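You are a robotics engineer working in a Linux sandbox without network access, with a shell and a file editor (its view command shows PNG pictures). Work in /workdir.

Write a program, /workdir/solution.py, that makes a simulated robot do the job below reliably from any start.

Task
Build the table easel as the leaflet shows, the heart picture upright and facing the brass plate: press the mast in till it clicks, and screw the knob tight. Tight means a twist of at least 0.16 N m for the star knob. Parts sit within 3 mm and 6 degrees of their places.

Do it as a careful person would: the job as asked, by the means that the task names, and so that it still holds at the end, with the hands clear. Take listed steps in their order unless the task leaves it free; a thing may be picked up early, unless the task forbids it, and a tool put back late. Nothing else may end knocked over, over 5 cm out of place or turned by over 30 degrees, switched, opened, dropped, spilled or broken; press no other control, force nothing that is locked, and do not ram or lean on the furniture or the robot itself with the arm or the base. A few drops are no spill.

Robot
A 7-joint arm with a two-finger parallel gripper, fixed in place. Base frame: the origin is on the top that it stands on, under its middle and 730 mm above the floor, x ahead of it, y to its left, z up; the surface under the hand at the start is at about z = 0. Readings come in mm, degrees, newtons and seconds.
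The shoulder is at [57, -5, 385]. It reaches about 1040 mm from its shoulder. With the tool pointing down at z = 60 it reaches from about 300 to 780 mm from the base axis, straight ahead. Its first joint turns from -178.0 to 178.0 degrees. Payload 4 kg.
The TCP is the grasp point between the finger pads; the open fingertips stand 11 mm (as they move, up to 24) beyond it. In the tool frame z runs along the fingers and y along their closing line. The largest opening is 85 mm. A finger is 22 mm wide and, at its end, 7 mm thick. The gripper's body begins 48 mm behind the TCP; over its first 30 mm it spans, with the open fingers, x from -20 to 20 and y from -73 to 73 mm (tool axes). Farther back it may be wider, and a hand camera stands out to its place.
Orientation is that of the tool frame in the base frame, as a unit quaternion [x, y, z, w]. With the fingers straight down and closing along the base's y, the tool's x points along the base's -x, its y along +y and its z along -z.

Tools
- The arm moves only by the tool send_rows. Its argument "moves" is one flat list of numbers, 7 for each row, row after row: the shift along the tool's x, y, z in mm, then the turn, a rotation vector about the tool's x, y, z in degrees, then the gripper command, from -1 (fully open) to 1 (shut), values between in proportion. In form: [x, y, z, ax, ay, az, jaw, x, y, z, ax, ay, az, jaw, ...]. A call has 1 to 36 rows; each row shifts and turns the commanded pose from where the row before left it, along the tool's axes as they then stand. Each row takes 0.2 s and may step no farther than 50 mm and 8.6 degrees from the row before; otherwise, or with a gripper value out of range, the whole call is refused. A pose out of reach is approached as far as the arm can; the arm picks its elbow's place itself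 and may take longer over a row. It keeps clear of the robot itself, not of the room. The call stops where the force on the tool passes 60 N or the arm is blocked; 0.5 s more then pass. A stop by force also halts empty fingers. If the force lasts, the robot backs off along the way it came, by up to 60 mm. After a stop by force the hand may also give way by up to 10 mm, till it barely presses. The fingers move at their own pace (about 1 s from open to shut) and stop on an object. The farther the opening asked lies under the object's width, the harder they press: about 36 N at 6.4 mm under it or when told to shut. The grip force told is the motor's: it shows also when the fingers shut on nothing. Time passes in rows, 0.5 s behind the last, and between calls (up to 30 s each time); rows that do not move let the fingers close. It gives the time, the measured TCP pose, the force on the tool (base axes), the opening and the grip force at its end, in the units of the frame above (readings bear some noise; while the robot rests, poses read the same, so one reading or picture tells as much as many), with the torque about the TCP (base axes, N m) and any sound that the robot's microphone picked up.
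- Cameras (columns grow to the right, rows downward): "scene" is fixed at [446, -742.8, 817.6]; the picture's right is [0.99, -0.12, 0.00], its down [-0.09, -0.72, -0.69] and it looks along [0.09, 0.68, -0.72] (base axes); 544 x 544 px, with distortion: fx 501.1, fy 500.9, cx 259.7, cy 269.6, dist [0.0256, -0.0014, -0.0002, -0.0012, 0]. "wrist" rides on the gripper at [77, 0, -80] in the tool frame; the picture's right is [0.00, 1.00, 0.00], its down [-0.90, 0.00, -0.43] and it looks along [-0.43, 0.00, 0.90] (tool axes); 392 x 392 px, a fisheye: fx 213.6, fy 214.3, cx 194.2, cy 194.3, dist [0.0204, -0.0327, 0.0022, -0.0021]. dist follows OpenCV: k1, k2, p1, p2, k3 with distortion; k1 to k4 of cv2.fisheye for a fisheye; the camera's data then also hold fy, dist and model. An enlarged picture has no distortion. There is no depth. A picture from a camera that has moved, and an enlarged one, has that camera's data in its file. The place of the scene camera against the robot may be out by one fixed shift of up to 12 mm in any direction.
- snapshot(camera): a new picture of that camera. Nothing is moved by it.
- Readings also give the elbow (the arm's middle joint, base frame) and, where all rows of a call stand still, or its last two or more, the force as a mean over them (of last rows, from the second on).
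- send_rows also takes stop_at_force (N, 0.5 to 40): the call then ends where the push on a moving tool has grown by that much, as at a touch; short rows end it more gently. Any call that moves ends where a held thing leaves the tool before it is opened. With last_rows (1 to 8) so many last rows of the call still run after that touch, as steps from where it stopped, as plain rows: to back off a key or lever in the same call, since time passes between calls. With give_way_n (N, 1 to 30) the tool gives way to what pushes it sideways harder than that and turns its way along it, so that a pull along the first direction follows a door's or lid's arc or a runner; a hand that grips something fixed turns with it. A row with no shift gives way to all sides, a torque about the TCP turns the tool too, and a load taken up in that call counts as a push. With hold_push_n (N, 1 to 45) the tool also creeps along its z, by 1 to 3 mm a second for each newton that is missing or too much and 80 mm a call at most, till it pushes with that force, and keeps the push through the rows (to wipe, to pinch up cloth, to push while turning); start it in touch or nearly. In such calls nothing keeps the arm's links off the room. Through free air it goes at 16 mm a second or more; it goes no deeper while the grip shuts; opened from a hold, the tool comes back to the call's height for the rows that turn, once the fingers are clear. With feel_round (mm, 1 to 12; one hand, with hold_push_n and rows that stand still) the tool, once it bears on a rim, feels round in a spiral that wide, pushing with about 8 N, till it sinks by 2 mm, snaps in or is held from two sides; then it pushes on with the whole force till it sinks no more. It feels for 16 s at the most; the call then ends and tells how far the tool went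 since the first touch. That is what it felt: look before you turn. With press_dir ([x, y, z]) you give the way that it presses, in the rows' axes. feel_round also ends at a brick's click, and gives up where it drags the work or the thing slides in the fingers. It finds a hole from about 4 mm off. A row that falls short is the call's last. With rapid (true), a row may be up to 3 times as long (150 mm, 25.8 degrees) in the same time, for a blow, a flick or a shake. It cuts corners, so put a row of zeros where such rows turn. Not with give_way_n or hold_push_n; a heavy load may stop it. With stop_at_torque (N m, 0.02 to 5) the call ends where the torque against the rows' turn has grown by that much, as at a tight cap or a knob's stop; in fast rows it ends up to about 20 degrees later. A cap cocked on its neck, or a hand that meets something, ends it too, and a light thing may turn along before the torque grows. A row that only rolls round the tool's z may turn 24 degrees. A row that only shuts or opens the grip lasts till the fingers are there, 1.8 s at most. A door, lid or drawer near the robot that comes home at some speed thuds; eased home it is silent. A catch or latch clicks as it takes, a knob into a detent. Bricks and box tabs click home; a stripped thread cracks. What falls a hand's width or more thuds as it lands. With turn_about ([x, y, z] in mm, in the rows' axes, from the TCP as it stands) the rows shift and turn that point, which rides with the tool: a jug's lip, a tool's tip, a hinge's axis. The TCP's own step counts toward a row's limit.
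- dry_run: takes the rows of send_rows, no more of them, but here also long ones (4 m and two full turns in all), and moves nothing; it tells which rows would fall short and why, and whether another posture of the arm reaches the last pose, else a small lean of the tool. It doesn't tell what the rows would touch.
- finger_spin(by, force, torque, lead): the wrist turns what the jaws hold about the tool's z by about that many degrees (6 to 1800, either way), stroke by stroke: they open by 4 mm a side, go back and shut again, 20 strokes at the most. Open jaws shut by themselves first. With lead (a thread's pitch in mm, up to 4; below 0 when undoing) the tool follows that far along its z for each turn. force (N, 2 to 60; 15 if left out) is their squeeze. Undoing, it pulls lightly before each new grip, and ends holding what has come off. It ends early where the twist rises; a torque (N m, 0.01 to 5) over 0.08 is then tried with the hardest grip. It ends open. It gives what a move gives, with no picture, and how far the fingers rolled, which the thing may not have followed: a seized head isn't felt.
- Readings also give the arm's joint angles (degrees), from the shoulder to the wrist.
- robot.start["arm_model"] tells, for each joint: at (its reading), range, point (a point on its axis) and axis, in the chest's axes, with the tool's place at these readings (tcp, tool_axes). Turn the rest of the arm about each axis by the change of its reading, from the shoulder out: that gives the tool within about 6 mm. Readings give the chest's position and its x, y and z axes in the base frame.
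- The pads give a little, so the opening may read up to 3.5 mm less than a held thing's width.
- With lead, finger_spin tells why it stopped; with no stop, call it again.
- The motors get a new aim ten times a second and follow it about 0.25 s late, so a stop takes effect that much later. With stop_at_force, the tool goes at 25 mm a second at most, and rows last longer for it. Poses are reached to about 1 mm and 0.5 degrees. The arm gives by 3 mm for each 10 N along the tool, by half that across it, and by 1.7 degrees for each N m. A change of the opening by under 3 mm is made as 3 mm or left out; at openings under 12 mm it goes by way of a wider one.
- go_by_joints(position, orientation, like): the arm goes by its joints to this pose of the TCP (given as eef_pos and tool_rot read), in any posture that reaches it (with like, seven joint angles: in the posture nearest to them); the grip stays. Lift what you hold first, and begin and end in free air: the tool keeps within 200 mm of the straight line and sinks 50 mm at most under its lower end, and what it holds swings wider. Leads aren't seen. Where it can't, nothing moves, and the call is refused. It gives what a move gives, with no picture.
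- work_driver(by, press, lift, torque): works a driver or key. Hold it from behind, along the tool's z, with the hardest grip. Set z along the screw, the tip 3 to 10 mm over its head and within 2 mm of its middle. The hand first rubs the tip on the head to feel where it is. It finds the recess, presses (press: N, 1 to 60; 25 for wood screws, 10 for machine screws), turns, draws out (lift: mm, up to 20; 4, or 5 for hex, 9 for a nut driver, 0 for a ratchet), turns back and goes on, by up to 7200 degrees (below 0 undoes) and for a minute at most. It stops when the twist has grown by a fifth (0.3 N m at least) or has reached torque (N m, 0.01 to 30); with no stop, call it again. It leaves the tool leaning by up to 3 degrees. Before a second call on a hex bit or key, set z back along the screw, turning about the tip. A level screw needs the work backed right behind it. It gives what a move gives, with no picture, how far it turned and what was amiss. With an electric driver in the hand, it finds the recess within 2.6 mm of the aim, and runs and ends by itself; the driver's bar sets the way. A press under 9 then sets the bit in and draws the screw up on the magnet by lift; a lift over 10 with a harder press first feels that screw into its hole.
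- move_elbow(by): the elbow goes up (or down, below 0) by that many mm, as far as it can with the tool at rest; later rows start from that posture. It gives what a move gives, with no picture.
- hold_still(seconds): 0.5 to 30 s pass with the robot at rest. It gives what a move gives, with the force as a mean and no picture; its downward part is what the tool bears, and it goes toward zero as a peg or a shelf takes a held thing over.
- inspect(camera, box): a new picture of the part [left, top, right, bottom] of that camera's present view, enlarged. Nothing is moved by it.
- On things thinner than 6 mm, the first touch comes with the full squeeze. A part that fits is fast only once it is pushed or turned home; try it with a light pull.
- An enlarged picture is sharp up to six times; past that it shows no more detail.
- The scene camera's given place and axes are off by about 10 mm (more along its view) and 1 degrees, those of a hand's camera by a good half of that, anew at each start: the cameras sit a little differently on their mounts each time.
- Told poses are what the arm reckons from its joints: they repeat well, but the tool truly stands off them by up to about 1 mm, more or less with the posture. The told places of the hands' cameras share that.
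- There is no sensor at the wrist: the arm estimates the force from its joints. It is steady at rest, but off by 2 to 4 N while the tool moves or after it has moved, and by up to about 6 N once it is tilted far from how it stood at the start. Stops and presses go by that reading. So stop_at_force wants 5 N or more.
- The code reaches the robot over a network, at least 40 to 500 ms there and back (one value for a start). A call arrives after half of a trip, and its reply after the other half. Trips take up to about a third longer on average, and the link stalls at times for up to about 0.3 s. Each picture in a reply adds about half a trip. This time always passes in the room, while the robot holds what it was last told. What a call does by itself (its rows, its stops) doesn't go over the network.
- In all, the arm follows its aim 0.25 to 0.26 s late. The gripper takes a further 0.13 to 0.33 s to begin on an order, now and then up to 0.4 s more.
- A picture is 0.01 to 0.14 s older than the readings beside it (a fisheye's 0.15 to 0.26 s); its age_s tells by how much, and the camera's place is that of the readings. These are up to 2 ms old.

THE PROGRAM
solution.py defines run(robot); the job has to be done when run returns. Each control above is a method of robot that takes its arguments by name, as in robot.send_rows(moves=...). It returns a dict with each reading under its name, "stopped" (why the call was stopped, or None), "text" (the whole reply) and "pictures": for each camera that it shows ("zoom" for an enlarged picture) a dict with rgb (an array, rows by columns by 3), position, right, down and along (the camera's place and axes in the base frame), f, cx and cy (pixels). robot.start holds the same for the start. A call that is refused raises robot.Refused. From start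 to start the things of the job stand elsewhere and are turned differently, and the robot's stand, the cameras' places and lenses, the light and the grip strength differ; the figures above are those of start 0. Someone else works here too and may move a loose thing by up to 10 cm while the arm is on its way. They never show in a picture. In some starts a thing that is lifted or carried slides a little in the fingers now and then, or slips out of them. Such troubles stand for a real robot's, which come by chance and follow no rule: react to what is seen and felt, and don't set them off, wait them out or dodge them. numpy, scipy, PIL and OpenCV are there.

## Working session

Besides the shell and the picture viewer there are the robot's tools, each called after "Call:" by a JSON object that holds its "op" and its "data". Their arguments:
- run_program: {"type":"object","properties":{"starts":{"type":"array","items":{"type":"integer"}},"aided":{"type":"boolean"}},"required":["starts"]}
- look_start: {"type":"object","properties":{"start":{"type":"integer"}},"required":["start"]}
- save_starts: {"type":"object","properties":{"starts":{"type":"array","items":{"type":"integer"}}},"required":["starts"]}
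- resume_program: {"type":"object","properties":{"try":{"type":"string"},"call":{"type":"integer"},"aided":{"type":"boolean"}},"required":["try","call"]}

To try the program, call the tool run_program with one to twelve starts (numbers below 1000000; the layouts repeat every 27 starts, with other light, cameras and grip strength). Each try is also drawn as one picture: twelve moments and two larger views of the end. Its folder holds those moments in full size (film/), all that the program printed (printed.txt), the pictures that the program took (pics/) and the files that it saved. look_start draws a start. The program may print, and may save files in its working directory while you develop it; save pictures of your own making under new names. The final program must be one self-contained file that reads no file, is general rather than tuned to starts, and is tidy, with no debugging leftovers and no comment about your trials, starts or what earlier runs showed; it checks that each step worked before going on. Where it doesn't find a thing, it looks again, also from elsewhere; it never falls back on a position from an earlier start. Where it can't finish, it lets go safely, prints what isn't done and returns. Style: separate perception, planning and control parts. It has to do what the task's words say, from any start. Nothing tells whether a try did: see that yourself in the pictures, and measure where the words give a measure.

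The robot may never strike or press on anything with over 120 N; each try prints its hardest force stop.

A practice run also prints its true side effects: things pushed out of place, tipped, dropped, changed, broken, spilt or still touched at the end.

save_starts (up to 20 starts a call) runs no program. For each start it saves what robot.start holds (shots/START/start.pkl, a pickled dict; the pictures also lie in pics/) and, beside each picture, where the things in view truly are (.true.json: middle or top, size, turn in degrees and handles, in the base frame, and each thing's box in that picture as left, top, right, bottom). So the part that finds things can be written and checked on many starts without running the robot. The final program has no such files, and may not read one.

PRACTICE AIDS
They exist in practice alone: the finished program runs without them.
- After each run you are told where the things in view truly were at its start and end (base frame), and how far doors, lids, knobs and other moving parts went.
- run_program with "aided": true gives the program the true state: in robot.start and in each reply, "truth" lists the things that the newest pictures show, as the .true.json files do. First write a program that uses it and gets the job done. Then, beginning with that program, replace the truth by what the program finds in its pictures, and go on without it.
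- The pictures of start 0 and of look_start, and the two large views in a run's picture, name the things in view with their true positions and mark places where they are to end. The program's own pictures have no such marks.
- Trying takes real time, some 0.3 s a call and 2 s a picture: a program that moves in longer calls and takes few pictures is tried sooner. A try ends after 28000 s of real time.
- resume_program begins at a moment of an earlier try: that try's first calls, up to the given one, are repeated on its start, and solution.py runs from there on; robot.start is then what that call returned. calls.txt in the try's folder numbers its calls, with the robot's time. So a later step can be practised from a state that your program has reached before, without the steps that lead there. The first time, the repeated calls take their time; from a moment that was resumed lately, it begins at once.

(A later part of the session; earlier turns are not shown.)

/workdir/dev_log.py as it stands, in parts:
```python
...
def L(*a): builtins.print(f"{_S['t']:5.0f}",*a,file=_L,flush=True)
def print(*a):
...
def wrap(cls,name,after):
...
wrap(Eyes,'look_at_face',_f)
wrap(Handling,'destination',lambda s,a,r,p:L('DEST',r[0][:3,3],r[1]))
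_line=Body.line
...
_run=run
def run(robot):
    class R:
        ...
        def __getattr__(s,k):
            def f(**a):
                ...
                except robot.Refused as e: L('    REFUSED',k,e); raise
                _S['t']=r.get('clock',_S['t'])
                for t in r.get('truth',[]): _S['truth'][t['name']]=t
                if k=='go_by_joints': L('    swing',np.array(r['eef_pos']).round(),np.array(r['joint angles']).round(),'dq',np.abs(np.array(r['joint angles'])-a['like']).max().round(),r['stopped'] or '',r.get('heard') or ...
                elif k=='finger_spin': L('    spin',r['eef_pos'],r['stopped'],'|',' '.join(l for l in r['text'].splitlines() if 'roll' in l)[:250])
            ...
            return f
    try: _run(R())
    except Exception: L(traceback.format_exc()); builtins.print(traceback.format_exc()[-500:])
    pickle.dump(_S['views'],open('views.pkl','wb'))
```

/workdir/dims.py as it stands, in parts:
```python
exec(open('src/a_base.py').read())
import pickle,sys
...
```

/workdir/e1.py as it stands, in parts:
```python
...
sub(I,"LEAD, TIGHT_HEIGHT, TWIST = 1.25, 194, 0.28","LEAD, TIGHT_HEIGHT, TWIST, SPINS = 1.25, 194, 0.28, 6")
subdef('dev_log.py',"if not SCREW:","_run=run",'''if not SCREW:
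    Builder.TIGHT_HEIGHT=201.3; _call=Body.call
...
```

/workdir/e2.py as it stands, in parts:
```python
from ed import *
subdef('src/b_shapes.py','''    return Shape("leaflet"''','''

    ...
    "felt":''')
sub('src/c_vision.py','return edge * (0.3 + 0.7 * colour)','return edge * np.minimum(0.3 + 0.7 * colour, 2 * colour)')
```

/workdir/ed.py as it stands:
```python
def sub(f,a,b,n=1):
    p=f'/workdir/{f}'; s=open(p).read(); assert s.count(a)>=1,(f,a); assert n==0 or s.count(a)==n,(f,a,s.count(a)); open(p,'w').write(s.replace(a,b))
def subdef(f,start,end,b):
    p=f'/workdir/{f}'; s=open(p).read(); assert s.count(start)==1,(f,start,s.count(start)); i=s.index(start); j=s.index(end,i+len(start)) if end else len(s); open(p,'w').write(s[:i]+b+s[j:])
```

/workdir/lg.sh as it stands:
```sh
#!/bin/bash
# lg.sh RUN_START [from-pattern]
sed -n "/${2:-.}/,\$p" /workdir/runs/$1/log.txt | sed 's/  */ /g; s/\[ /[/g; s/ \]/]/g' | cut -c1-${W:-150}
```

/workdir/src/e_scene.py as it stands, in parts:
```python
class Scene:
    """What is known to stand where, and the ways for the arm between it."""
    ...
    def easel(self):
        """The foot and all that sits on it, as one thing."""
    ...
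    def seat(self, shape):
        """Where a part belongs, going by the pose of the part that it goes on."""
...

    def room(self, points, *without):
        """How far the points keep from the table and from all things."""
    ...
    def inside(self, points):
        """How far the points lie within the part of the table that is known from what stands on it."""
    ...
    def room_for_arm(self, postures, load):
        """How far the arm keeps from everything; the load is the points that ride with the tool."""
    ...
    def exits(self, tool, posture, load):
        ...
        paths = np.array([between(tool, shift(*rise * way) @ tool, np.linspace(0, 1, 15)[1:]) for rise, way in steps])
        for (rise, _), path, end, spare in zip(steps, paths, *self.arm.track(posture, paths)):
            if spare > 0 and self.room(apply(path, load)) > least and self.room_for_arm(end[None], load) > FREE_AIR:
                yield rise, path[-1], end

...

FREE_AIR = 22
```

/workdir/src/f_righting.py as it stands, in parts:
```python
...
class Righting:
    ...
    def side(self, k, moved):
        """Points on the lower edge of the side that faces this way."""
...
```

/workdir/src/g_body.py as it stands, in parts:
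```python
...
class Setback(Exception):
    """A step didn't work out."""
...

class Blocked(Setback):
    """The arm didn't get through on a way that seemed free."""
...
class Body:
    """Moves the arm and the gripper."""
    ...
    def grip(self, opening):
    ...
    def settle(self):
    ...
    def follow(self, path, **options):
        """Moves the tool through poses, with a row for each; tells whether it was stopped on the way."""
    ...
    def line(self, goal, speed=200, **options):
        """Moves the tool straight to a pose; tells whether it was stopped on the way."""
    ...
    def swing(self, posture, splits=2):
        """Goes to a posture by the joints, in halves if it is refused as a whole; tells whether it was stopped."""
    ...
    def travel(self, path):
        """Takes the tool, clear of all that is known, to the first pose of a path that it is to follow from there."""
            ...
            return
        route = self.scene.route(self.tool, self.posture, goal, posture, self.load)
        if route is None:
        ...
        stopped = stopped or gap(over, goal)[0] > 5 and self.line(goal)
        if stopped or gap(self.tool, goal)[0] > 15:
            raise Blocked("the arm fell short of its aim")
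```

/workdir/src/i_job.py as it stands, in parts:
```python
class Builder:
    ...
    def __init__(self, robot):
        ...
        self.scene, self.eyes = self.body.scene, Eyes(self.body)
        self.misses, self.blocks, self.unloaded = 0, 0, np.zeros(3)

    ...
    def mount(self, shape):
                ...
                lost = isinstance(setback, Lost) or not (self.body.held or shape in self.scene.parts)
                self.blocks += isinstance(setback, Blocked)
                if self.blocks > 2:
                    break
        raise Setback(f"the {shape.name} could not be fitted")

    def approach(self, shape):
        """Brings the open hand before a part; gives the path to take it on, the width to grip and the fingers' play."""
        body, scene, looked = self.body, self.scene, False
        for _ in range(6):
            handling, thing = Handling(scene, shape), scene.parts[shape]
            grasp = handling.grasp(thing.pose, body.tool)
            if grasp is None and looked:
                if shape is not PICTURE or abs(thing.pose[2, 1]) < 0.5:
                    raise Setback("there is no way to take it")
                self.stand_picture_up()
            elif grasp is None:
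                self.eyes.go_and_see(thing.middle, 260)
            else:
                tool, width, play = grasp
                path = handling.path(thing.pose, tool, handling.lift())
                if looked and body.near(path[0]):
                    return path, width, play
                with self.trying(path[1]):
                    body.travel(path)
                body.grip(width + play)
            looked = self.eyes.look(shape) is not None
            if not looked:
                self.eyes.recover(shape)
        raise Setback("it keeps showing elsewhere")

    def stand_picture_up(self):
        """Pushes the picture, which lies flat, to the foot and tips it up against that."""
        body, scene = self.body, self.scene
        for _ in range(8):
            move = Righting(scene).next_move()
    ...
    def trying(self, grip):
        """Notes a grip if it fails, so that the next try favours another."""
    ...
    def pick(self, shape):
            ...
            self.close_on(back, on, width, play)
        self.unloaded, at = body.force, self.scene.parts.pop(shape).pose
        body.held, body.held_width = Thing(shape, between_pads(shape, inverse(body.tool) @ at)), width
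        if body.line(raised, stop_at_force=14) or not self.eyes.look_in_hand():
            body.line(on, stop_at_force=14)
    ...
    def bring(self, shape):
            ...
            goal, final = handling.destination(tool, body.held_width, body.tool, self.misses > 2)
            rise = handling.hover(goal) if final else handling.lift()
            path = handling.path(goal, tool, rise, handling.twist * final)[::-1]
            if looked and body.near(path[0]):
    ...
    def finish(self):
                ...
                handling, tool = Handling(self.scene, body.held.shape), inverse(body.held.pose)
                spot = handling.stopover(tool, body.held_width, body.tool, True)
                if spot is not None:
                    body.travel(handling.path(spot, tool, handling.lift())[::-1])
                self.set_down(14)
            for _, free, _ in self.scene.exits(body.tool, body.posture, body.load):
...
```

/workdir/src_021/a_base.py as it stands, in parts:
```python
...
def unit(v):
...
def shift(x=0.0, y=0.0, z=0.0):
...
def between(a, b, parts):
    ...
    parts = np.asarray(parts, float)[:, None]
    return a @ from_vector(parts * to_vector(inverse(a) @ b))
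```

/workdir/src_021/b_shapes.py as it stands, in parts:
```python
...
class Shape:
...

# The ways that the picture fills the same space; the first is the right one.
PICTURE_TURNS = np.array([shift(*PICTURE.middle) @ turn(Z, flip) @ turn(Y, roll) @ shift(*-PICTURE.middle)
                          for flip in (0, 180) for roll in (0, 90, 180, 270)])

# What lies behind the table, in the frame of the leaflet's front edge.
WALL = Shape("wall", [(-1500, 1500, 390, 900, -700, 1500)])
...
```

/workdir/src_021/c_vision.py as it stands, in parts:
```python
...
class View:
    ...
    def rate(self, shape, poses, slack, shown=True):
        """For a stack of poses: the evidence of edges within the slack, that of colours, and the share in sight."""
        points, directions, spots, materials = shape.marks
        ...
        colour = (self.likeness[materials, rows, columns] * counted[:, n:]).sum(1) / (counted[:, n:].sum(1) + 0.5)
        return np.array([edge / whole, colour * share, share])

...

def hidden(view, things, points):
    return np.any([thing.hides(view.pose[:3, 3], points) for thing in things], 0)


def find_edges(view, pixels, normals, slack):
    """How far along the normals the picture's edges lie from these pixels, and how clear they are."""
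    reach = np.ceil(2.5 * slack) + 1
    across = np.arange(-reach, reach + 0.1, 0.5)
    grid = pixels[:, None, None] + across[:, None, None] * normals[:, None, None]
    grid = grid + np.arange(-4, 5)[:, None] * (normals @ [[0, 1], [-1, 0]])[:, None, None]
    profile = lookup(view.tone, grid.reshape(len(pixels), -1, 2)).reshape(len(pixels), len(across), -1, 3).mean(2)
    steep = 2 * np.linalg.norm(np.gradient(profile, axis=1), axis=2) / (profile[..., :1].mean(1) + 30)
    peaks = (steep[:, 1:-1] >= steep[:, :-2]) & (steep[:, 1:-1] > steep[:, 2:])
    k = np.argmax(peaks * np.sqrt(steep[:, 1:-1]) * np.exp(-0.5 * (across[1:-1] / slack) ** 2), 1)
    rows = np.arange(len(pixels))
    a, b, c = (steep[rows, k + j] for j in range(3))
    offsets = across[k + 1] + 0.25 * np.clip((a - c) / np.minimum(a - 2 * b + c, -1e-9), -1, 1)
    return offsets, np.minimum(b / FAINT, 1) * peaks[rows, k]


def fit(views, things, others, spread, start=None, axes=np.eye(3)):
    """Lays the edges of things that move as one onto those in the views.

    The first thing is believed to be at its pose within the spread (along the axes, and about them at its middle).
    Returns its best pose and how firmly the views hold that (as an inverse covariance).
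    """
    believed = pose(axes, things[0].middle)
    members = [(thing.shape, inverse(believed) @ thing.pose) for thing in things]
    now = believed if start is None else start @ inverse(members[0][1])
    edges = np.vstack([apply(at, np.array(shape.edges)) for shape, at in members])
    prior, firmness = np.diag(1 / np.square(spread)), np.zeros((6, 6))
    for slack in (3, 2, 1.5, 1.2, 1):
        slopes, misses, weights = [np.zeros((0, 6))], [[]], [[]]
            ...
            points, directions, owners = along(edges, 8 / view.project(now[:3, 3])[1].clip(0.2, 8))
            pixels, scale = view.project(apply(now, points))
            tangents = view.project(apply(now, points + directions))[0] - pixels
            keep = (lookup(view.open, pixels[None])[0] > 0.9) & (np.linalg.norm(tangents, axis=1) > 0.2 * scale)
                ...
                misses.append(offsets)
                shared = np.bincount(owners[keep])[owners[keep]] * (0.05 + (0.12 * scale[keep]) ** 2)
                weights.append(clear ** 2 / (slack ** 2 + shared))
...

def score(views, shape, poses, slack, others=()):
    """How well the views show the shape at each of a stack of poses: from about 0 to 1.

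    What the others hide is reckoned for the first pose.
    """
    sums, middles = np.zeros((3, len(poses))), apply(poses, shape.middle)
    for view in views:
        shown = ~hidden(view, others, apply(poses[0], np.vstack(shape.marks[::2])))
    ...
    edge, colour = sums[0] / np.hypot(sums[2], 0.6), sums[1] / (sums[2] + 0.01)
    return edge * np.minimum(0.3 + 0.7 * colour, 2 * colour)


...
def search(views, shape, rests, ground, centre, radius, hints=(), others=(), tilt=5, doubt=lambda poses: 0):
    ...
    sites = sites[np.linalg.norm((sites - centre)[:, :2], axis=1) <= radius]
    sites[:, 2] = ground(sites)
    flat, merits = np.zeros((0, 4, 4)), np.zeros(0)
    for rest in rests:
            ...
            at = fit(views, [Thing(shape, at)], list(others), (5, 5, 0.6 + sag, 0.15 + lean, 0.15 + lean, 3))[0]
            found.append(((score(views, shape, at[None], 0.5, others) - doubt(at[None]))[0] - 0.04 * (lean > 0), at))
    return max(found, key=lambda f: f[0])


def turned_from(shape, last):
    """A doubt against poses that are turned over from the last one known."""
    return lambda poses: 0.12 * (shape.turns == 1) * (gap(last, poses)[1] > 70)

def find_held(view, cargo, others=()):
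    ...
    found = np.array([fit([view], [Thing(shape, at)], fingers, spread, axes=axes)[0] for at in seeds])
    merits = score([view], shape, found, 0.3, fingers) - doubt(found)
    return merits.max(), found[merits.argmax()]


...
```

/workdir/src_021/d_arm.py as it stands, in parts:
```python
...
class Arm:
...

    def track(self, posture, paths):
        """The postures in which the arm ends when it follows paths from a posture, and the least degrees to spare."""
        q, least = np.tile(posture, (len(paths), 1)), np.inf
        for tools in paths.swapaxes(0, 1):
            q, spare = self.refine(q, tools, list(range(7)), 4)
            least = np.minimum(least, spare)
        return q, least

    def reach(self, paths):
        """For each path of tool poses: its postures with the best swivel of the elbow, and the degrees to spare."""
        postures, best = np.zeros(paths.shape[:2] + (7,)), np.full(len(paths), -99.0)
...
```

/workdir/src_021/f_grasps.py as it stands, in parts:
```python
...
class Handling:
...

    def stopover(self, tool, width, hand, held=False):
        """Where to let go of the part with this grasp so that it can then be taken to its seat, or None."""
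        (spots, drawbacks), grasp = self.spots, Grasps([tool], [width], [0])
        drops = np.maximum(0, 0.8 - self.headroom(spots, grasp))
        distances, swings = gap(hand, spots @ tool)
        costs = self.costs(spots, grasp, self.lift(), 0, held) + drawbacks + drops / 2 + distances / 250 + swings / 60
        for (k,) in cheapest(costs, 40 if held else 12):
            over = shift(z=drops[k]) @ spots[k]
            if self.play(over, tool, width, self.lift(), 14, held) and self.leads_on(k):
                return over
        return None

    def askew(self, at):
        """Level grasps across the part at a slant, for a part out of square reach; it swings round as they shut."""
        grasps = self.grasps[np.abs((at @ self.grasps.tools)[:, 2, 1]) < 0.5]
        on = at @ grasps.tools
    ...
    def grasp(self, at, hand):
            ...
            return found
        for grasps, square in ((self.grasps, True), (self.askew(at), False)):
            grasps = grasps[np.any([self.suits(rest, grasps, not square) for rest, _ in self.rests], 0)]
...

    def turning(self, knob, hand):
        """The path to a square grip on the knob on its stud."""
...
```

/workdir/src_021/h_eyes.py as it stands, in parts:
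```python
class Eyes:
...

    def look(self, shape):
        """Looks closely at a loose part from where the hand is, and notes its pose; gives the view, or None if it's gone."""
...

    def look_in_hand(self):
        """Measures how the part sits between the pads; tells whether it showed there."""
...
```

```bash
cd /workdir; for s in 45 43 37; do echo == $s; W=125 ./lg.sh 023_start$s "DROP" | grep -v "swing\|line\|grip" | head -9; done; export OMP_NUM_THREADS=1; python3 - <<'EOF'
import subprocess,cv2,numpy as np
ims=[]
for run,ks in (('023_start40',['30']),('023_start41',['36']),('023_start36',['24'])):
    subprocess.run(['python3','sv.py',run,*ks]); ims.append(cv2.resize(cv2.imread('v/sv.png'),(500,500)))
cv2.imwrite('v/m.png',np.hstack(ims))
EOF
```

```text
== 45
 243 DROP picture 0.78 [520.1 21. 311.4]
 247 PRINT The picture: it slipped out of the fingers.
 250 search picture n=1 v37 0.25 [477. 4.5 57.4] err [-275. -235.5 -10.6] yaw 115.5 tilt 98.1/90 5s
 263 search picture n=2 v38 0.34 [465.5 1.2 58.1] err [-286.5 -238.8 -9.9] yaw -2.6 tilt 90.0/90 9s
 263 GRASP picture [-39. 0. 102.5] lean 45 w16 +32
 280 search picture n=1 v39 0.30 [477.1 -32.2 55.5] err [-274.9 -272.2 -12.5] yaw 35.9 tilt 85.5/90 1s
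 280 search picture n=1 v40 0.28 [474.9 -10.9 54.3] err [-277.1 -250.9 -13.7] yaw 148.3 tilt 102.7/90 1s
 280 search picture n=1 v41 0.26 [492.9 -11.8 52.9] err [-259.1 -251.8 -15.1] yaw 143.3 tilt 102.5/90 1s
 280 GRASP picture [-46. 0. 83.5] lean 50 w16 +24
== 43
 252 DROP picture 0.63 [425.1 543.5 280.]
 256 PRINT The picture: it slipped out of the fingers.
 260 search picture n=1 v30 0.41 [368.7 465.8 54.7] err [-108.3 101.8 -4.3] yaw 25.5 tilt 74.3/90 5s
 260 GRASP picture [39. 0. 83.5] lean 17 w16 +9
 273 search picture n=1 v31 0.40 [379.8 451.2 59.5] err [-97.2 87.2 0.5] yaw 66.3 tilt 88.1/90 1s
 273 search picture n=1 v32 0.44 [378.7 463.2 56.5] err [-98.3 99.2 -2.5] yaw 78.1 tilt 90.0/90 1s
 273 GRASP picture [39. 0. 83.5] lean 7 w16 +9
 289 PRINT The picture: the fingers didn't shut on it.
 289 GRASP picture [39. 0. 83.5] lean 22 w16 +32
== 37
 260 DROP picture 0.23 [736.6 97.4 201.]
 265 PRINT The picture: it slipped out of the fingers.
 268 search picture n=1 v28 0.18 [709.1 128.3 67.1] err [320.1 646.3 789.1] yaw 109.1 tilt 90.0/90 5s
 285 search picture n=2 v29 0.12 [532.9 0.6 53.8] err [143.9 518.6 775.8] yaw 172.5 tilt 166.9/90 9s
 298 search picture n=4 v33 0.17 [229.9 56.3 58.6] err [-159.1 574.3 780.6] yaw 11.4 tilt 180.0/90 20s
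 324 search picture n=8 v37 0.17 [229.9 56.3 58.6] err [-159.1 574.3 780.6] yaw 11.4 tilt 180.0/90 39s
 358 search picture n=12 v41 0.20 [519.7 34.1 8.1] err [130.7 552.1 730.1] yaw 83.7 tilt 90.0/90 62s
 393 search picture n=16 v45 0.15 [525.5 25. 7.2] err [136.5 543. 729.2] yaw 172.9 tilt 82.6/90 85s
 431 search picture n=20 v49 0.20 [526.3 26.6 8.1] err [137.3 544.6 730.1] yaw 172.7 tilt 90.0/90 109s
```

View /workdir/v/m.png

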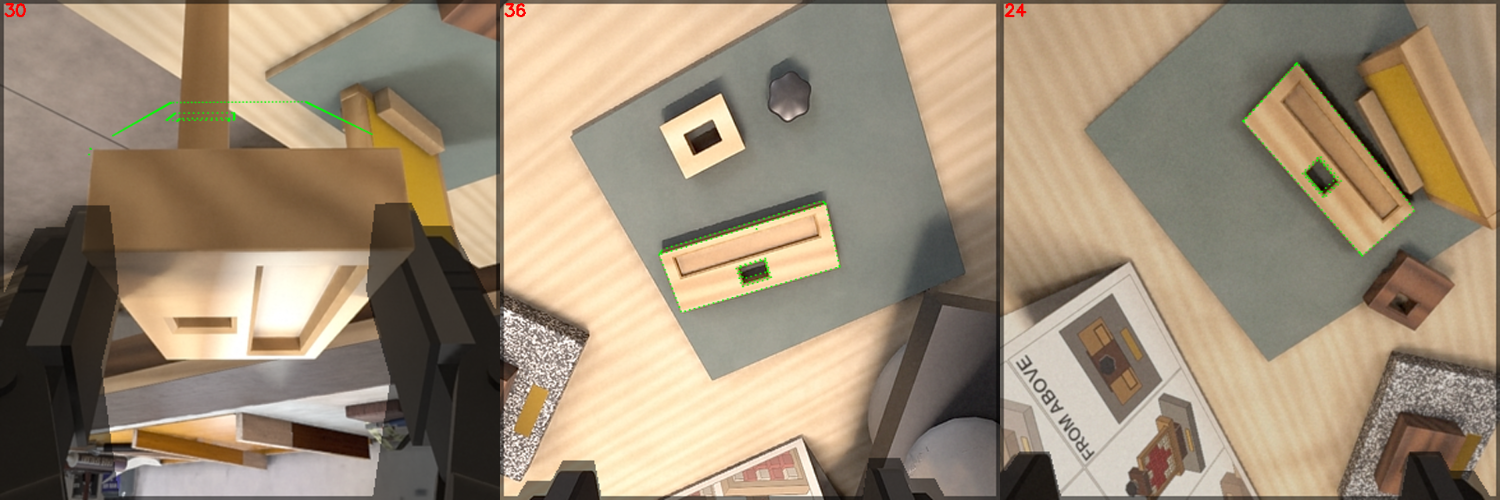

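```bash
cd /workdir; export OMP_NUM_THREADS=1 OPENBLAS_NUM_THREADS=1
python3 - <<'EOF'
from ed import *
sub('src/c_vision.py','''the evidence of edges within the slack, that of colours, and the share in sight."""''','''the evidence of edges within the slack and of colours; the share and the amount in sight."""''')
sub('src/c_vision.py','return np.array([edge / whole, colour * share, share])','return np.array([edge / whole, colour * share, share, whole * share / self.lens[0, 0]])')
sub('src/c_vision.py','''def score(views, shape, poses, slack, others=()):
    """How well the views show the shape at each of a stack of poses: from about 0 to 1.

    What the others hide is reckoned for the first pose.
    """
    sums, middles = np.zeros((3, len(poses))), apply(poses, shape.middle)
''','''def evidence(views, shape, poses, slack, others=()):
    """How well the views show the shape at each of a stack of poses (from about 0 to 1), and on how much edge.

    What the others hide is reckoned for the first pose.
    """
    sums, middles = np.zeros((4, len(poses))), apply(poses, shape.middle)
''')
sub('src/c_vision.py','''    return edge * np.minimum(0.3 + 0.7 * colour, 2 * colour)
''','''    return edge * np.minimum(0.3 + 0.7 * colour, 2 * colour), sums[3]


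def score(*arguments):
    return evidence(*arguments)[0]
''')
EOF
cat > t15.py <<'EOF'
# symmetric variants of ledge/holder fits against the truth
from sv import *
import os
NM={'ledge':'easel ledge','top holder':'top holder'}
rows=[]
for d in sorted(glob.glob('runs/0[12]*_start*')):
    if not os.path.exists(d+'/views.pkl') or int(d[5:8])<14: continue
    try: V=load(d[5:])
    except Exception: continue
    n=0
    for k,(p,meta,fits) in enumerate(V):
        if len(meta)<6 or meta[4] or len(fits)!=1 or fits[0][0] not in NM or fits[0][1] is None or not isinstance(meta[5],tuple): continue
        name,at=fits[0]; S=SH[name]; t=meta[5][1].get(NM[name])
        if t is None or np.linalg.norm(apply(at,S.middle)-t['centre'])>4 or t['centre'][2]>45 or 20<t['tilt']<160: continue
        v,things,_,_=getview(V,k)
        if not v.shows(apply(at,S.middle)[None])[0] or v.project(apply(at,S.middle))[1]<.8: continue
        n+=1
        if n>6 and t['tilt']<20: continue
        others=[x for x in things if x.shape is not S]
        turns=[turn(Z,a)@turn(Y,b) for b in (0,180) for a in range(0,360,180 if S is LEDGE else 90)]
        C=[fit([v],[Thing(S,at@shift(*S.middle)@T@shift(*-S.middle))],others,(1,1,.6,.5,.5,1))[0] for T in turns]
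        good=np.array([abs(angle(c[:3,2],Z)-t['tilt'])<30 and abs((azimuth(c[:3,0])-t['yaw']+180)%360-180)<30 for c in C])
        if good.sum()!=1: continue
        E=np.array([np.ravel(evidence([v],S,c[None],.5,others)) for c in C]); rows.append((d[5:],k,name,t['tilt'],good,E,v.project(apply(at,S.middle))[1]))
pickle.dump(rows,open('v/sym.pkl','wb'))
EOF
timeout 560 python3 t15.py; python3 - <<'EOF'
import pickle,numpy as np
R=pickle.load(open('/workdir/v/sym.pkl','rb'))
for name in ('ledge','top holder'):
  for up in (True,False):
    rs=[r for r in R if r[2]==name and (r[3]<90)==up]
    if not rs: continue
    for p in (0,.3,.5,.7):
        m=[]
        for r in rs:
            s=r[5][:,0]*(r[5][:,1]/r[5][:,1].max())**p; m.append(s[r[4]][0]-s[~r[4]].max())
        print(name,'up' if up else 'down',len(rs),'p',p,'wrong',(np.array(m)<0).sum(),np.percentile(m,[0,5,25,50]).round(3))
EOF
```

```text
ledge up 78 p 0 wrong 64 [-0.125 -0.093 -0.057 -0.037]
ledge up 78 p 0.3 wrong 3 [-0.032  0.012  0.045  0.064]
ledge up 78 p 0.5 wrong 0 [0.005 0.062 0.102 0.122]
ledge up 78 p 0.7 wrong 0 [0.038 0.109 0.15  0.174]
ledge down 2 p 0 wrong 0 [0.078 0.084 0.108 0.137]
ledge down 2 p 0.3 wrong 0 [0.064 0.068 0.084 0.104]
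ledge down 2 p 0.5 wrong 0 [0.017 0.022 0.043 0.068]
ledge down 2 p 0.7 wrong 1 [-0.025 -0.02  -0.     0.025]
top holder up 21 p 0 wrong 0 [0.008 0.068 0.2   0.265]
top holder up 21 p 0.3 wrong 1 [-0.043  0.     0.125  0.192]
top holder up 21 p 0.5 wrong 2 [-0.073 -0.039  0.114  0.146]
top holder up 21 p 0.7 wrong 2 [-0.101 -0.075  0.08   0.104]
```

```bash
cd /workdir; export OMP_NUM_THREADS=1 OPENBLAS_NUM_THREADS=1
cat > t16.py <<'EOF'
# differential edge test on symmetric variants
from sv import *
import os
NM={'ledge':'easel ledge','top holder':'top holder'}
def contrast(view,thing,others):
    points,directions,_=along(np.array(thing.shape.edges),1.5); P=apply(thing.pose,points)
    pixels,scale=view.project(P); tangents=view.project(apply(thing.pose,points+directions))[0]-pixels
    keep=(lookup(view.open,pixels[None])[0]>.9)&~hidden(view,others+[thing],P)&(np.linalg.norm(tangents,axis=1)>.2*scale)
    pixels,tangents=pixels[keep],tangents[keep]; normals=unit(tangents)@[[0,1],[-1,0]]; s=np.median(scale)
    across=np.array([-.5,0,.5])[:,None]*s*.8+np.array([-1,1])*max(1,.35*s)
    grid=pixels[:,None,None,None]+across[None,:,:,None,None]*normals[:,None,None,None]+np.arange(-2,3)[:,None]*unit(tangents)[:,None,None,None]
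    prof=lookup(view.tone,grid.reshape(len(pixels),-1,2)).reshape(len(pixels),3,2,5,3).mean(3)
    st=(np.linalg.norm(prof[:,:,1]-prof[:,:,0],axis=2)/(prof[...,0].mean(2)+30)).max(1)
    return st,np.linalg.norm(tangents,axis=1)/scale[keep]
rows=[]; cache={}
for run,k,name,tilt,good,E,sc in pickle.load(open('v/sym.pkl','rb')):
    if run not in cache: cache={run:load(run)}
    V=cache[run]; v,things,_,fits=getview(V,k); S=fits[0].shape; at=fits[0].pose; others=[x for x in things if x.shape is not S]
    turns=[turn(Z,a)@turn(Y,b) for b in (0,180) for a in range(0,360,180 if S is LEDGE else 90)]
    C=[fit([v],[Thing(S,at@shift(*S.middle)@T@shift(*-S.middle))],others,(1,1,.6,.5,.5,1))[0] for T in turns]
    rows.append((run,k,name,tilt,good,E,sc,[contrast(v,Thing(S,c),others) for c in C]))
pickle.dump(rows,open('v/sym2.pkl','wb'))
EOF
timeout 560 python3 t16.py; cat > t17.py <<'EOF'
import pickle,numpy as np
R=pickle.load(open('/workdir/v/sym2.pkl','rb'))
for name in ('ledge','top holder'):
  for up in (True,False):
    rs=[r for r in R if r[2]==name and (r[3]<90)==up]
    if not rs: continue
    for th in (.02,.03,.045,.06):
        m=[]
        for r in rs:
            s=np.array([(np.tanh(1.5*np.log(st/th+1e-3))*w).sum()*1.5 for st,w in r[7]]); m.append(s[r[4]][0]-s[~r[4]].max())
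        print(name,'up' if up else 'down',len(rs),'th',th,'wrong',(np.array(m)<0).sum(),np.percentile(m,[0,5,25,50]).round(0))
print([(r[0],r[1],round(r[6],1)) for r in R if r[2]!='ledge' and np.argmax(r[5][:,0]*r[5][:,1]**.5)!=r[4].argmax()])
EOF
python3 t17.py
```

```text
ledge up 78 th 0.02 wrong 0 [126. 407. 527. 561.]
ledge up 78 th 0.03 wrong 0 [190. 394. 511. 547.]
ledge up 78 th 0.045 wrong 0 [223. 364. 443. 509.]
ledge up 78 th 0.06 wrong 0 [174. 330. 383. 469.]
ledge down 2 th 0.02 wrong 1 [-370. -341. -222.  -73.]
ledge down 2 th 0.03 wrong 1 [-173. -147.  -43.   87.]
ledge down 2 th 0.045 wrong 0 [107. 121. 178. 248.]
ledge down 2 th 0.06 wrong 0 [328. 332. 346. 364.]
top holder up 21 th 0.02 wrong 21 [-301. -286. -160. -112.]
top holder up 21 th 0.03 wrong 8 [-247. -244.  -23.    8.]
top holder up 21 th 0.045 wrong 2 [-166. -148.  142.  161.]
top holder up 21 th 0.06 wrong 2 [-84. -47. 219. 256.]
[('017_start9', 37, np.float64(0.9)), ('019_start6', 37, np.float64(0.9))]
```

```bash
cd /workdir; export OMP_NUM_THREADS=1 OPENBLAS_NUM_THREADS=1
python3 - <<'EOF'
from ed import *
# shapes
subdef('src/b_shapes.py','# The ways that the picture fills','# What lies behind','''
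def turned_about(pivot, axis, count):
    """So many turns about an axis through the pivot, both as they are and after a half turn about the other of y and z."""
    return np.array([shift(*pivot) @ turn(Y + Z - axis, flip) @ turn(axis, roll) @ shift(*-np.array(pivot))
                     for flip in (0, 180) for roll in np.arange(count) * 360 / count])


# The ways that a part fills nearly the same space; the first is the right one.
LIKES = {MAST: turned_about((0, 0, 82), Z, 1), LEDGE: turned_about(LEDGE.middle, Z, 2),
         PICTURE: turned_about(PICTURE.middle, Y, 4), HOLDER: turned_about(HOLDER.middle, Z, 4)}

''')
sub('src/h_eyes.py','PICTURE_TURNS','LIKES[PICTURE]',0)
# vision
subdef('src/c_vision.py','def hidden(','def find_edges','''def hidden(view, things, points):
    return np.any([thing.hides(view.pose[:3, 3], points) for thing in things], 0)


def traced(view, at, points, directions, things):
    """Which points on a shape's edges show past the things; and their pixels, tangents and pixels per millimetre."""
    pixels, scale = view.project(apply(at, points))
    tangents = view.project(apply(at, points + directions))[0] - pixels
    keep = (lookup(view.open, pixels[None])[0] > 0.9) & (np.linalg.norm(tangents, axis=1) > 0.2 * scale)
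    keep &= ~hidden(view, things, apply(at, points))
    return keep, pixels[keep], tangents[keep], scale[keep]


def tones_across(view, pixels, normals, offsets):
    """The tones at offsets along the normals, each as a mean along the edge."""
    grid = pixels[:, None, None] + offsets[:, None, None] * normals[:, None, None]
    grid = grid + np.arange(-4, 5)[:, None] * (normals @ [[0, 1], [-1, 0]])[:, None, None]
    return lookup(view.tone, grid.reshape(len(pixels), -1, 2)).reshape(len(pixels), len(offsets), -1, 3).mean(2)


def proof(view, thing, others):
    """By how many millimetres a thing's edges that show boldly outweigh those that don't."""
    _, pixels, tangents, scale = traced(view, thing.pose, *along(np.array(thing.shape.edges), 1)[:2], [thing, *others])
    if not len(pixels):
        return 0.0
    offsets = np.add.outer(np.array([-1, 1]) * max(1, 0.35 * scale.mean()), np.array([-0.4, 0, 0.4]) * scale.mean())
    tones = tones_across(view, pixels, unit(tangents) @ [[0, 1], [-1, 0]], offsets.ravel())
    bold = np.linalg.norm(tones[:, :3] - tones[:, 3:], axis=2).max(1) / (tones[..., 0].mean(1) + 30) / (2 * FAINT)
    return np.sum((bold ** 3 - 1) / (bold ** 3 + 1) * np.linalg.norm(tangents, axis=1) / scale)


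''')
subdef('src/c_vision.py','    grid = pixels[:, None, None] + across','    steep = ','    profile = tones_across(view, pixels, normals, across)\n')
subdef('src/c_vision.py','            pixels, scale = view.project(apply(now, points))\n','                moves = ','''            covers = others + [Thing(shape, now @ at) for shape, at in members]
            keep, pixels, tangents, scale = traced(view, now, points, directions, covers)
            if keep.any():
                points, normals = points[keep], unit(tangents) @ [[0, 1], [-1, 0]]
''')
sub('src/c_vision.py','(0.12 * scale[keep])','(0.12 * scale)')
sub('src/c_vision.py','''    sites[:, 2] = ground(sites)
''','''    sites = np.unique(np.vstack([sites + np.outer(heights, Z) for heights in np.atleast_2d(ground(sites))]), axis=0)
''')
sub('src/c_vision.py','''            found.append(((score(views, shape, at[None], 0.5, others) - doubt(at[None]))[0] - 0.04 * (lean > 0), at))
    return max(found, key=lambda f: f[0])
''','''            clash = any(thing.distance(apply(at, shape.points)) < -9 for thing in others if thing.shape not in RACKS.values())
            found.append((at, np.sum(doubt(at[None])) + 0.04 * (lean > 0) + 0.08 * (clash and shape in STEPS)))
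    return best_of(views, shape, *zip(*found), 0.5, others)


def best_of(views, shape, poses, doubts, slack, others):
    """The score and pose of the best fit; of two that fit alike, the one that accounts for more edge is better."""
    merits, amounts = np.hstack([evidence(views, shape, at[None], slack, others) for at in poses])
    best = np.argmax(merits * (amounts / (amounts.max() + 1e-9)) ** LENGTH - doubts)
    return merits[best] - doubts[best], poses[best]


LENGTH = 0.4


def which_way(view, thing, others, favour):
    """The pose of a part, of those that fill the same space, that its edges prove best; the given one has a favour."""
    poses = [fit([view], [Thing(thing.shape, at)], others, (1, 1, 0.6, 0.5, 0.5, 1))[0] for at in thing.pose @ LIKES[thing.shape]]
    return poses[np.argmax([proof(view, Thing(thing.shape, at), others) + favour * (k == 0) for k, at in enumerate(poses)])]
''')
sub('src/c_vision.py','''    merits = score([view], shape, found, 0.3, fingers) - doubt(found)
    return merits.max(), found[merits.argmax()]
''','''    return best_of([view], shape, found, doubt(found), 0.3, fingers)
''')
sub('src/c_vision.py','''    return lambda poses: 0.12 * (shape.turns == 1)''','''    return lambda poses: 0.12 * (shape.turns == 1)''')
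# scene
sub('src/e_scene.py','''    def room(self, points''','''    def levels(self, points):
        """Where a fallen part may lie: the heights of the ground or the easel, and of what else stands there."""
        ground = self.ground(points)
        heights = np.array([ground, ground])
        for thing in (t for t in self.things() if t.shape in (FOOT, LEDGE, HOLDER, *RACKS.values()) and t.pose[2, 2] > 0.99):
            local, boxes = apply(inverse(thing.pose), points)[:, None, :2], thing.shape.boxes
            over = ((local > boxes[:, 0:4:2]) & (local < boxes[:, 1:4:2])).all(2)
            rows = heights[0 if thing.shape in (FOOT, *self.seated) else 1:]
            np.maximum(rows, np.where(over, thing.pose[2, 3] + boxes[:, 5], -np.inf).max(1), out=rows)
        return heights

    def room(self, points''')
sub('src/e_scene.py','''

FREE_AIR = 22''','''
    def low_way(self, tool, posture, path, load, middle):
        """Tool poses that carry a part, whose middle rides with the tool, low over the table to a path; or None."""
        start, end = tool @ shift(*middle), path[0] @ shift(*middle)
        ways = []
        for rise, aside, extra, long_way in itertools.product((0, 30, 70, 120, 190), ASIDES, (0, 35), (False, True)):
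            up, near = shift(z=rise) @ start, shift(*aside[:2], start[2, 3] + rise - end[2, 3]) @ end
            top = max(end[2, 3] + extra, near[2, 3]) - end[2, 3]
            corners = [start, up, near, shift(*aside[:2], top) @ end, shift(z=top) @ end, end]
            ways.append(np.concatenate([glide(a, b, long_way and a is up) for a, b in zip(corners, corners[1:])]))
        ways.sort(key=lambda way: np.sum(way[:, 2, 3] + 40 + 3 * np.maximum(0, 30 - self.inside(way[:, :3, 3]))))
        first, last = (self.room(apply(at, load)) - 3 for at in (tool, path[0]))

        def free(way):
            steps = np.arange(len(way))
            needs = np.minimum(FREE_AIR, np.minimum(first + 5 * steps, last + 5 * steps[::-1]))
            return all(self.room(apply(at, load)) > need for at, need in zip(way, needs))

        ways = list(itertools.islice(filter(free, (way @ shift(*-middle) for way in ways)), 30))
        if ways:
            onward = np.concatenate([glide(a, b) for a, b in zip(path, path[1:])] + [path[-1:]])
            longest = max(map(len, ways))
            tracks = np.array([[*way, *[way[-1]] * (longest - len(way)), *onward] for way in ways])
            for way, postures, spare in zip(ways, *self.arm.track(posture, tracks)):
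                if spare > 4 and self.room_for_arm(postures[:len(way)], np.array([[0, 0, -150]])) > FREE_AIR:
                    return way
        return None


FREE_AIR = 22
ASIDES = [0 * X] + [130 * heading(a) for a in range(0, 360, 45)]''')
sub('src/e_scene.py','''        for (rise, _), path, end, spare in zip(steps, paths, *self.arm.track(posture, paths)):
            if spare > 0 and self.room(apply(path, load)) > least and self.room_for_arm(end[None], load) > FREE_AIR:
                yield rise, path[-1], end''','''        for (rise, _), path, postures, spare in zip(steps, paths, *self.arm.track(posture, paths)):
            if spare > 0 and self.room(apply(path, load)) > least and self.room_for_arm(postures[-1:], load) > FREE_AIR:
                yield rise, path[-1], postures[-1]''')
subdef('src/d_arm.py','    def track','    def reach','''    def track(self, posture, paths):
        """The postures in which the arm follows paths from a posture, and the least degrees to spare."""
        postures, least = [np.tile(posture, (len(paths), 1))], np.inf
        for tools in paths.swapaxes(0, 1):
            q, spare = self.refine(postures[-1], tools, list(range(7)), 4)
            postures.append(q)
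            least = np.minimum(least, np.minimum(spare, q[:, 3] - 6))
        return np.stack(postures[1:], 1), least

''')
sub('src/a_base.py','''    return a @ from_vector(parts * to_vector(inverse(a) @ b))
''','''    return a @ from_vector(parts * to_vector(inverse(a) @ b))


def glide(a, b, long_way=False):
    """Poses in small steps from a to b, turning about the vertical the short way or the long way round."""
    *_, z, w = Rotation.from_matrix((b @ inverse(a))[:3, :3]).as_quat()
    yaw = (np.degrees(2 * np.arctan2(z, w)) + 180) % 360 - 180
    yaw -= np.copysign(360, yaw) * long_way
    unturned = pose((turn(Z, -yaw) @ b)[:3, :3], b[:3, 3])
    distance, tilt = gap(a, unturned)
    count = np.ceil(max(distance / 25, np.hypot(yaw, tilt) / 6) - 1e-6)
    parts = np.arange(1, count + 1) / max(count, 1)
    straight = between(a, unturned, parts)
    return pose((turn(Z, yaw * parts) @ straight)[:, :3, :3], straight[:, :3, 3])
''')
# body
subdef('src/g_body.py','        route = self.scene.route','        if stopped or gap(self.tool, goal)','''        way = None
        if self.held:
            way = self.scene.low_way(self.tool, self.posture, path, self.load, self.held.middle)
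        if way is not None:
            stopped = any(self.follow(way[k:k + 36]) for k in range(0, len(way), 36))
        else:
            route = self.scene.route(self.tool, self.posture, goal, posture, self.load)
            if route is None:
                raise Setback("there is no free way")
            top, stops, over = route
            stopped = gap(self.tool, top)[0] > 5 and self.line(top)
            stopped = stopped or any(self.swing(stop) for stop in stops)
            stopped = stopped or gap(over, goal)[0] > 5 and self.line(goal)
''')
# eyes
subdef('src/h_eyes.py','    def look(self','    def look_in_hand','''    def look(self, shape, sure=True):
        """Looks closely at a loose part from where the hand is, and notes its pose; gives the view, or None if it's gone.

        Unless one is sure which way round it lies, that is judged anew, and the part has to show clearly.
        """
        scene, others = self.scene, self.scene.things(shape)
        for _ in range(3):
            thing = scene.parts[shape]
            view = self.zoom(thing.corners)
            rests = sorted(RESTS[shape], key=lambda r: angle(r[2, :3], thing.pose[2, :3]))[:1 if sure or shape in LIKES else 4]
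            merit, at = search([view], shape, rests, scene.ground, thing.middle, 50, [thing.pose], others,
                               0.7 if shape is FOOT else 5, turned_from(shape, thing.pose))
            if merit < (self.SEEN if sure else 0.8 * self.SURE):
                return None
            if shape in (MAST, LEDGE, HOLDER):
                at = which_way(view, Thing(shape, at), others, 150 * sure)
            scene.place(shape, at)
            if np.linalg.norm(scene.parts[shape].middle - thing.middle) < 16:
                return view
        return None

    def sightings(self, shape):
        """Poses at which a missing part, or the easel, seems to lie: first near its last place, then anywhere."""
        scene, views, own, refuted = self.scene, [], (), np.zeros((0, 3))
        if shape is FOOT and FOOT in scene.parts:
            last, own = scene.easel(), (FOOT, *scene.seated)
        else:
            last = scene.parts.pop(shape, None)
        form, ground = (last.shape if last else shape), (scene.ground if shape is FOOT else scene.levels)

        def doubt(poses):
            again = (np.linalg.norm(apply(poses, form.middle)[:, None] - refuted, axis=2) < 25).any(1)
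            return 0.1 * again + (turned_from(form, last.pose)(poses) / 4 if last else 0)

        for distance in (430, 520) if last else ():
            place, before = last.middle * (1, 1, 0), self.body.tool
            self.go_and_see(place, distance, (lambda tools: gap(before, tools)[1] / 60) if views else None)
            views.append(self.window(-0.52, 0.52, -0.72, 0.32))
            views[-1].settle(self.mount, self.body.hand, *self.body.cargo, *(t for t in scene.fixed if t.shape is LEAFLET))
            merit, at = search(views, form, RESTS[shape], ground, place, 260, (), scene.things(*own),
                               0.7 if shape is FOOT else 5, doubt)
            if merit > 0.75 * self.SURE:
                yield at
                refuted = np.r_[refuted, [apply(at, form.middle)]]
        self.stations, self.survey = [], []
        self.widen_survey()
        for _ in range(2):
            at = self.scan(form, RESTS[shape], ground, own=own, doubt=doubt)
            if at is None:
                break
            yield at
            refuted = np.r_[refuted, [apply(at, form.middle)]]
            self.widen_survey()

    def recover(self, shape):
        """Finds what isn't where it was thought to be, and makes sure of a part by a close look from another side."""
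        scene = self.scene
        for at in self.sightings(shape):
            scene.place(shape, at)
            if shape is FOOT:
                return
            middle = scene.parts[shape].middle
            before = (self.body.tool @ self.mount)[:3, 3] - middle
            self.go_and_see(middle, 130 + 1.6 * shape.radius,
                            lambda tools: np.minimum(angle((tools @ self.mount)[:, :3, 3] - middle, before), 25) / 15)
            if self.look(shape, sure=False) is not None:
                return
            del scene.parts[shape]
        raise Gone("it is nowhere to be seen")

''')
sub('src/g_body.py','''class Blocked(Setback):''','''class Gone(Setback):
    """A part wasn't found anywhere."""


class Blocked(Setback):''')
# job
subdef('src/i_job.py','    def approach','    def stand_picture_up','''    def approach(self, shape):
        """Brings the open hand before a part; gives the path to take it on, the width to grip and the fingers' play."""
        body, scene, looked = self.body, self.scene, False
        grasp = planned_for = None
        for _ in range(7):
            handling, thing = Handling(scene, shape), scene.parts[shape]
            if grasp is None or max(gap(planned_for, thing.pose)) > 5:
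                grasp, planned_for = handling.grasp(thing.pose, body.tool), thing.pose
            if grasp is None and looked:
                if shape is not PICTURE or abs(thing.pose[2, 1]) < 0.5:
                    raise Setback("there is no way to take it")
                self.stand_picture_up()
            elif grasp is None:
                self.eyes.go_and_see(thing.middle, 260)
            else:
                tool, width, play = grasp
                path = handling.path(thing.pose, tool, handling.lift())
                if looked and body.near(path[0]):
                    return path, width, play
                with self.trying(path[1]):
                    body.travel(path)
                body.grip(width + play)
            if self.eyes.look(shape) is None:
                self.eyes.recover(shape)
                grasp = None
            looked = True
        raise Setback("it keeps showing elsewhere")

''')
sub('src/i_job.py','''                self.blocks += isinstance(setback, Blocked)
                if self.blocks > 2:
''','''                self.blocks += isinstance(setback, (Blocked, Gone))
                if self.blocks > 2:
''')
EOF
cat > t18.py <<'EOF'
from sv import *
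sc,tool,w,cargo=getscene('023_start36',26); v,_,_,fits=getview(load('023_start36'),26); held=inverse(tool)@fits[0].pose
H=Handling(sc,LEDGE); t=inverse(held); spots,dr=H.spots; g=Grasps([t],[52.8],[0])
print(len(spots),[ (r[:3,2],tp) for r,tp in H.rests]); c=H.costs(spots,g,H.lift(),0,True); print(np.isfinite(c).sum(), H.headroom(spots,g)[np.isfinite(c)][:5])
for (k,) in cheapest(c,40): print(k,H.play(spots[k],t,52.8,H.lift(),14,True),H.leads_on(k),end='; ')
print(t, H.stopover(t,52.8,tool,True))
EOF
python3 t18.py
```

```text
126 [(array([0., 0., 1.]), np.float64(0.34615384615384615)), (array([1., 0., 0.]), np.float64(7.777777777777765)), (array([-1.,  0.,  0.]), np.float64(7.777777777777765))]
29 [109.44 109.44 109.44 109.44 109.44]
3 0 False; 2 0 False; 10 0 False; 11 0 False; 27 32 False; 24 0 False; 26 0 False; 35 0 False; 50 0 False; 52 0 False; 53 32 False; 61 0 False; 34 0 False; 84 0 False; 75 32 False; 76 32 False; 98 0 False; 101 0 False; 108 0 False; 109 0 False; 83 0 False; 4 0 False; 77 32 False; 99 0 False; 100 0 False; 51 32 False; 25 14 False; 85 32 False; 122 0 False; [[ -1.    -0.     0.1  -52.37]
 [  0.    -1.     0.    -0.64]
 [  0.1    0.     1.    -6.57]
 [  0.     0.     0.     1.  ]] None
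```

```bash
cd /workdir; export OMP_NUM_THREADS=1 OPENBLAS_NUM_THREADS=1
python3 - <<'EOF'
from ed import *
subdef('src/f_grasps.py','    def stopover','    def askew','''    def stopover(self, tool, width, hand, held=False):
        """Where to let go of the part with this grasp, or None; and whether it can go from there straight to its seat."""
        (spots, drawbacks), grasp, nearest = self.spots, Grasps([tool], [width], [0]), None
        drops = np.maximum(0, 0.8 - self.headroom(spots, grasp))
        distances, swings = gap(hand, spots @ tool)
        costs = self.costs(spots, grasp, self.lift(), 0, held) + drawbacks + drops / 2 + distances / 250 + swings / 60
        for (k,) in cheapest(costs, 40 if held else 12):
            over = shift(z=drops[k]) @ spots[k]
            if self.play(over, tool, width, self.lift(), 14, held):
                if self.leads_on(k):
                    return over, True
                nearest = over if nearest is None else nearest
        return nearest, False

''')
subdef('src/f_grasps.py','        for grasps, square in ((self.grasps, True)','    def turning','''        for tool, width, play in itertools.islice(self.takings(at, self.grasps, hand), 30):
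            spot, leads_on = self.stopover(tool, width, at @ tool)
            if leads_on:
                return tool, width, play
            if found is None and spot is not None and spot[2, 2] > at[2, 2] + 0.5:
                found = tool, width, play
        return found or next(self.takings(at, self.askew(at), hand, True), None)

    def takings(self, at, grasps, hand, loosely=False):
        """Those of the grasps that take the part from this pose and could lay it down in a useful way; the best first."""
        grasps = grasps[np.any([self.suits(rest, grasps, loosely) for rest, _ in self.rests], 0)]
        costs = self.costs(at, grasps, self.lift()) + grasps.drawbacks + gap(hand, at @ grasps.tools)[1] / 150
        for (k,) in cheapest(costs, 400):
            play = self.play(at, grasps.tools[k], grasps.widths[k], self.lift())
            if play:
                yield grasps.tools[k], grasps.widths[k], play

    def destination(self, tool, width, hand, anew):
        """Where to bring the held part, or None, and whether that is its seat; a free spot is favoured to take it anew."""
        spot, seats = self.stopover(tool, width, hand, True)[0] if anew else None, self.seats()
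        costs = self.seating_costs(Grasps([tool], [width], [0]), True)[:, 0] + gap(hand, seats @ tool)[1] / 150
        for (turned,) in cheapest(costs, len(seats) * (spot is None)):
            if self.play(seats[turned], tool, width, self.hover(seats[turned]), held=True):
                return seats[turned], True
        return spot if anew else self.stopover(tool, width, hand, True)[0], False

''')
sub('src/i_job.py','''            rise = handling.hover(goal) if final else handling.lift()
''','''            if goal is None:
                goal = self.origin
                scene.failed_grips.append(goal @ tool)
            rise = handling.hover(goal) if final else handling.lift()
''')
sub('src/i_job.py','''        self.unloaded, at = body.force, self.scene.parts.pop(shape).pose
        body.held, body.held_width = Thing(shape, between_pads(shape, inverse(body.tool) @ at)), width
''','''        self.unloaded, self.origin = body.force, self.scene.parts.pop(shape).pose
        body.held, body.held_width = Thing(shape, between_pads(shape, inverse(body.tool) @ self.origin)), width
''')
sub('src/i_job.py','self.misses, self.blocks, self.unloaded = 0, 0, np.zeros(3)','self.misses, self.blocks, self.unloaded, self.origin = 0, 0, np.zeros(3), None')
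sub('src/i_job.py','''                spot = handling.stopover(tool, body.held_width, body.tool, True)
                if spot is not None:
                    body.travel(handling.path(spot, tool, handling.lift())[::-1])
''','''                spot = handling.stopover(tool, body.held_width, body.tool, True)[0]
                body.travel(handling.path(self.origin if spot is None else spot, tool, handling.lift())[::-1])
''')
sub('dev_log.py',"L('DEST',r[0][:3,3],r[1])","L('DEST',None if r[0] is None else r[0][:3,3],r[1])")
sub('dev_log.py',"                _S['t']=r.get('clock',_S['t'])\n","                _S['t']=r.get('clock',_S['t'])\n                if _S['t']>globals().get('CAP',1400): raise KeyboardInterrupt('cap')\n")
sub('dev_log.py',"    try: _run(R())\n","    try: _run(R())\n    except KeyboardInterrupt: builtins.print('CAP')\n")
sub('dev_log.py',"wrap(Handling,'destination'","""_lw=Scene.low_way
def low_way(s,tool,posture,path,load,middle):
    t0=time.process_time(); w=_lw(s,tool,posture,path,load,middle)
    if w is not None: _S['q']=s.arm.track(posture,w[None])[0][0,-1]
    L('    low none' if w is None else f"    low {len(w)} z {np.median(apply(w,middle)[:,2]):.0f} q {_S['q'].round()}",f"{time.process_time()-t0:.0f}s"); return w
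Scene.low_way=low_way
_tv=Body.travel
def travel(s,path):
    _S['q']=None; _tv(s,path)
    if _S['q'] is not None: L('    arrived dq',(s.posture-_S['q']).round())
Body.travel=travel
_ww=which_way
def which_way(v,t,o,f):
    r=_ww(v,t,o,f); L('  way',np.array([proof(v,Thing(t.shape,a),o) for a in t.pose@LIKES[t.shape]]).round(),'FLIP' if gap(r,t.pose)[1]>45 else ''); return r
wrap(Handling,'destination'""")
EOF
cat > t19.py <<'EOF'
# offline: low ways for the carries of earlier runs
from sv import *
for run in sys.argv[1:]:
    V=load(run); seen=set(); out=[]
    for k,v in enumerate(V):
        cargo=v[1][4]
        if not cargo or cargo[0][0] in seen: continue
        seen.add(cargo[0][0]); sc,tool,w,(c,)=getscene(run,k); held=Thing(c.shape,inverse(tool)@c.pose); t=inverse(held.pose)
        H=Handling(sc,c.shape); goal,final=H.destination(t,w,tool,False)
        path=H.path(goal,t,H.hover(goal) if final else H.lift(),H.twist*final)[::-1]
        load_=np.vstack([hand_shape(round(w)).points,apply(held.pose,c.shape.points)]); q=sc.arm.reach(tool[None,None])[0][0,0]
        t0=time.process_time(); way=sc.low_way(tool,q,path,load_,held.middle)
        out.append(f"{c.shape.name[:4]}:"+('NONE' if way is None else f"{len(way)}/z{np.median(apply(way,held.middle)[:,2]):.0f}")+f"/{time.process_time()-t0:.0f}s")
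    print(run,*out,flush=True)
EOF
(timeout 500 python3 t19.py 021_start44 021_start49 021_start50 021_start29 023_start36 023_start43 > v/a.txt 2>&1 &  timeout 500 python3 t19.py 021_start30 021_start31 021_start32 021_start35 023_start42 023_start45 > v/b.txt 2>&1; wait); cat v/a.txt v/b.txt
```

```text
021_start44 mast:15/z166/2s ledg:17/z238/3s pict:18/z137/9s top :21/z140/3s star:24/z107/3s
021_start49 mast:13/z165/1s ledg:NONE/8s pict:58/z138/11s top :44/z78/8s star:NONE/2s
021_start50 mast:18/z165/2s ledg:49/z238/8s pict:25/z137/8s top :48/z47/7s star:23/z119/3s
021_start29 mast:16/z164/2s ledg:20/z152/3s pict:NONE/7s top :32/z115/5s star:NONE/4s
023_start36 mast:16/z164/2s ledg:NONE/2s
023_start43 mast:14/z164/1s ledg:40/z48/6s pict:15/z136/8s
021_start30 mast:14/z166/1s ledg:23/z117/3s pict:NONE/10s top :54/z78/5s star:NONE/3s
021_start31 mast:14/z166/2s ledg:29/z139/5s pict:37/z136/8s top :44/z77/6s star:24/z111/3s
021_start32 mast:15/z168/2s ledg:46/z80/8s pict:31/z139/7s top :40/z50/7s star:NONE/2s
021_start35 mast:NONE/1s ledg:19/z165/2s pict:31/z136/7s
023_start42 mast:15/z165/1s ledg:19/z169/7s pict:43/z137/10s
023_start45 mast:15/z166/2s ledg:26/z90/3s pict:NONE/8s
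```

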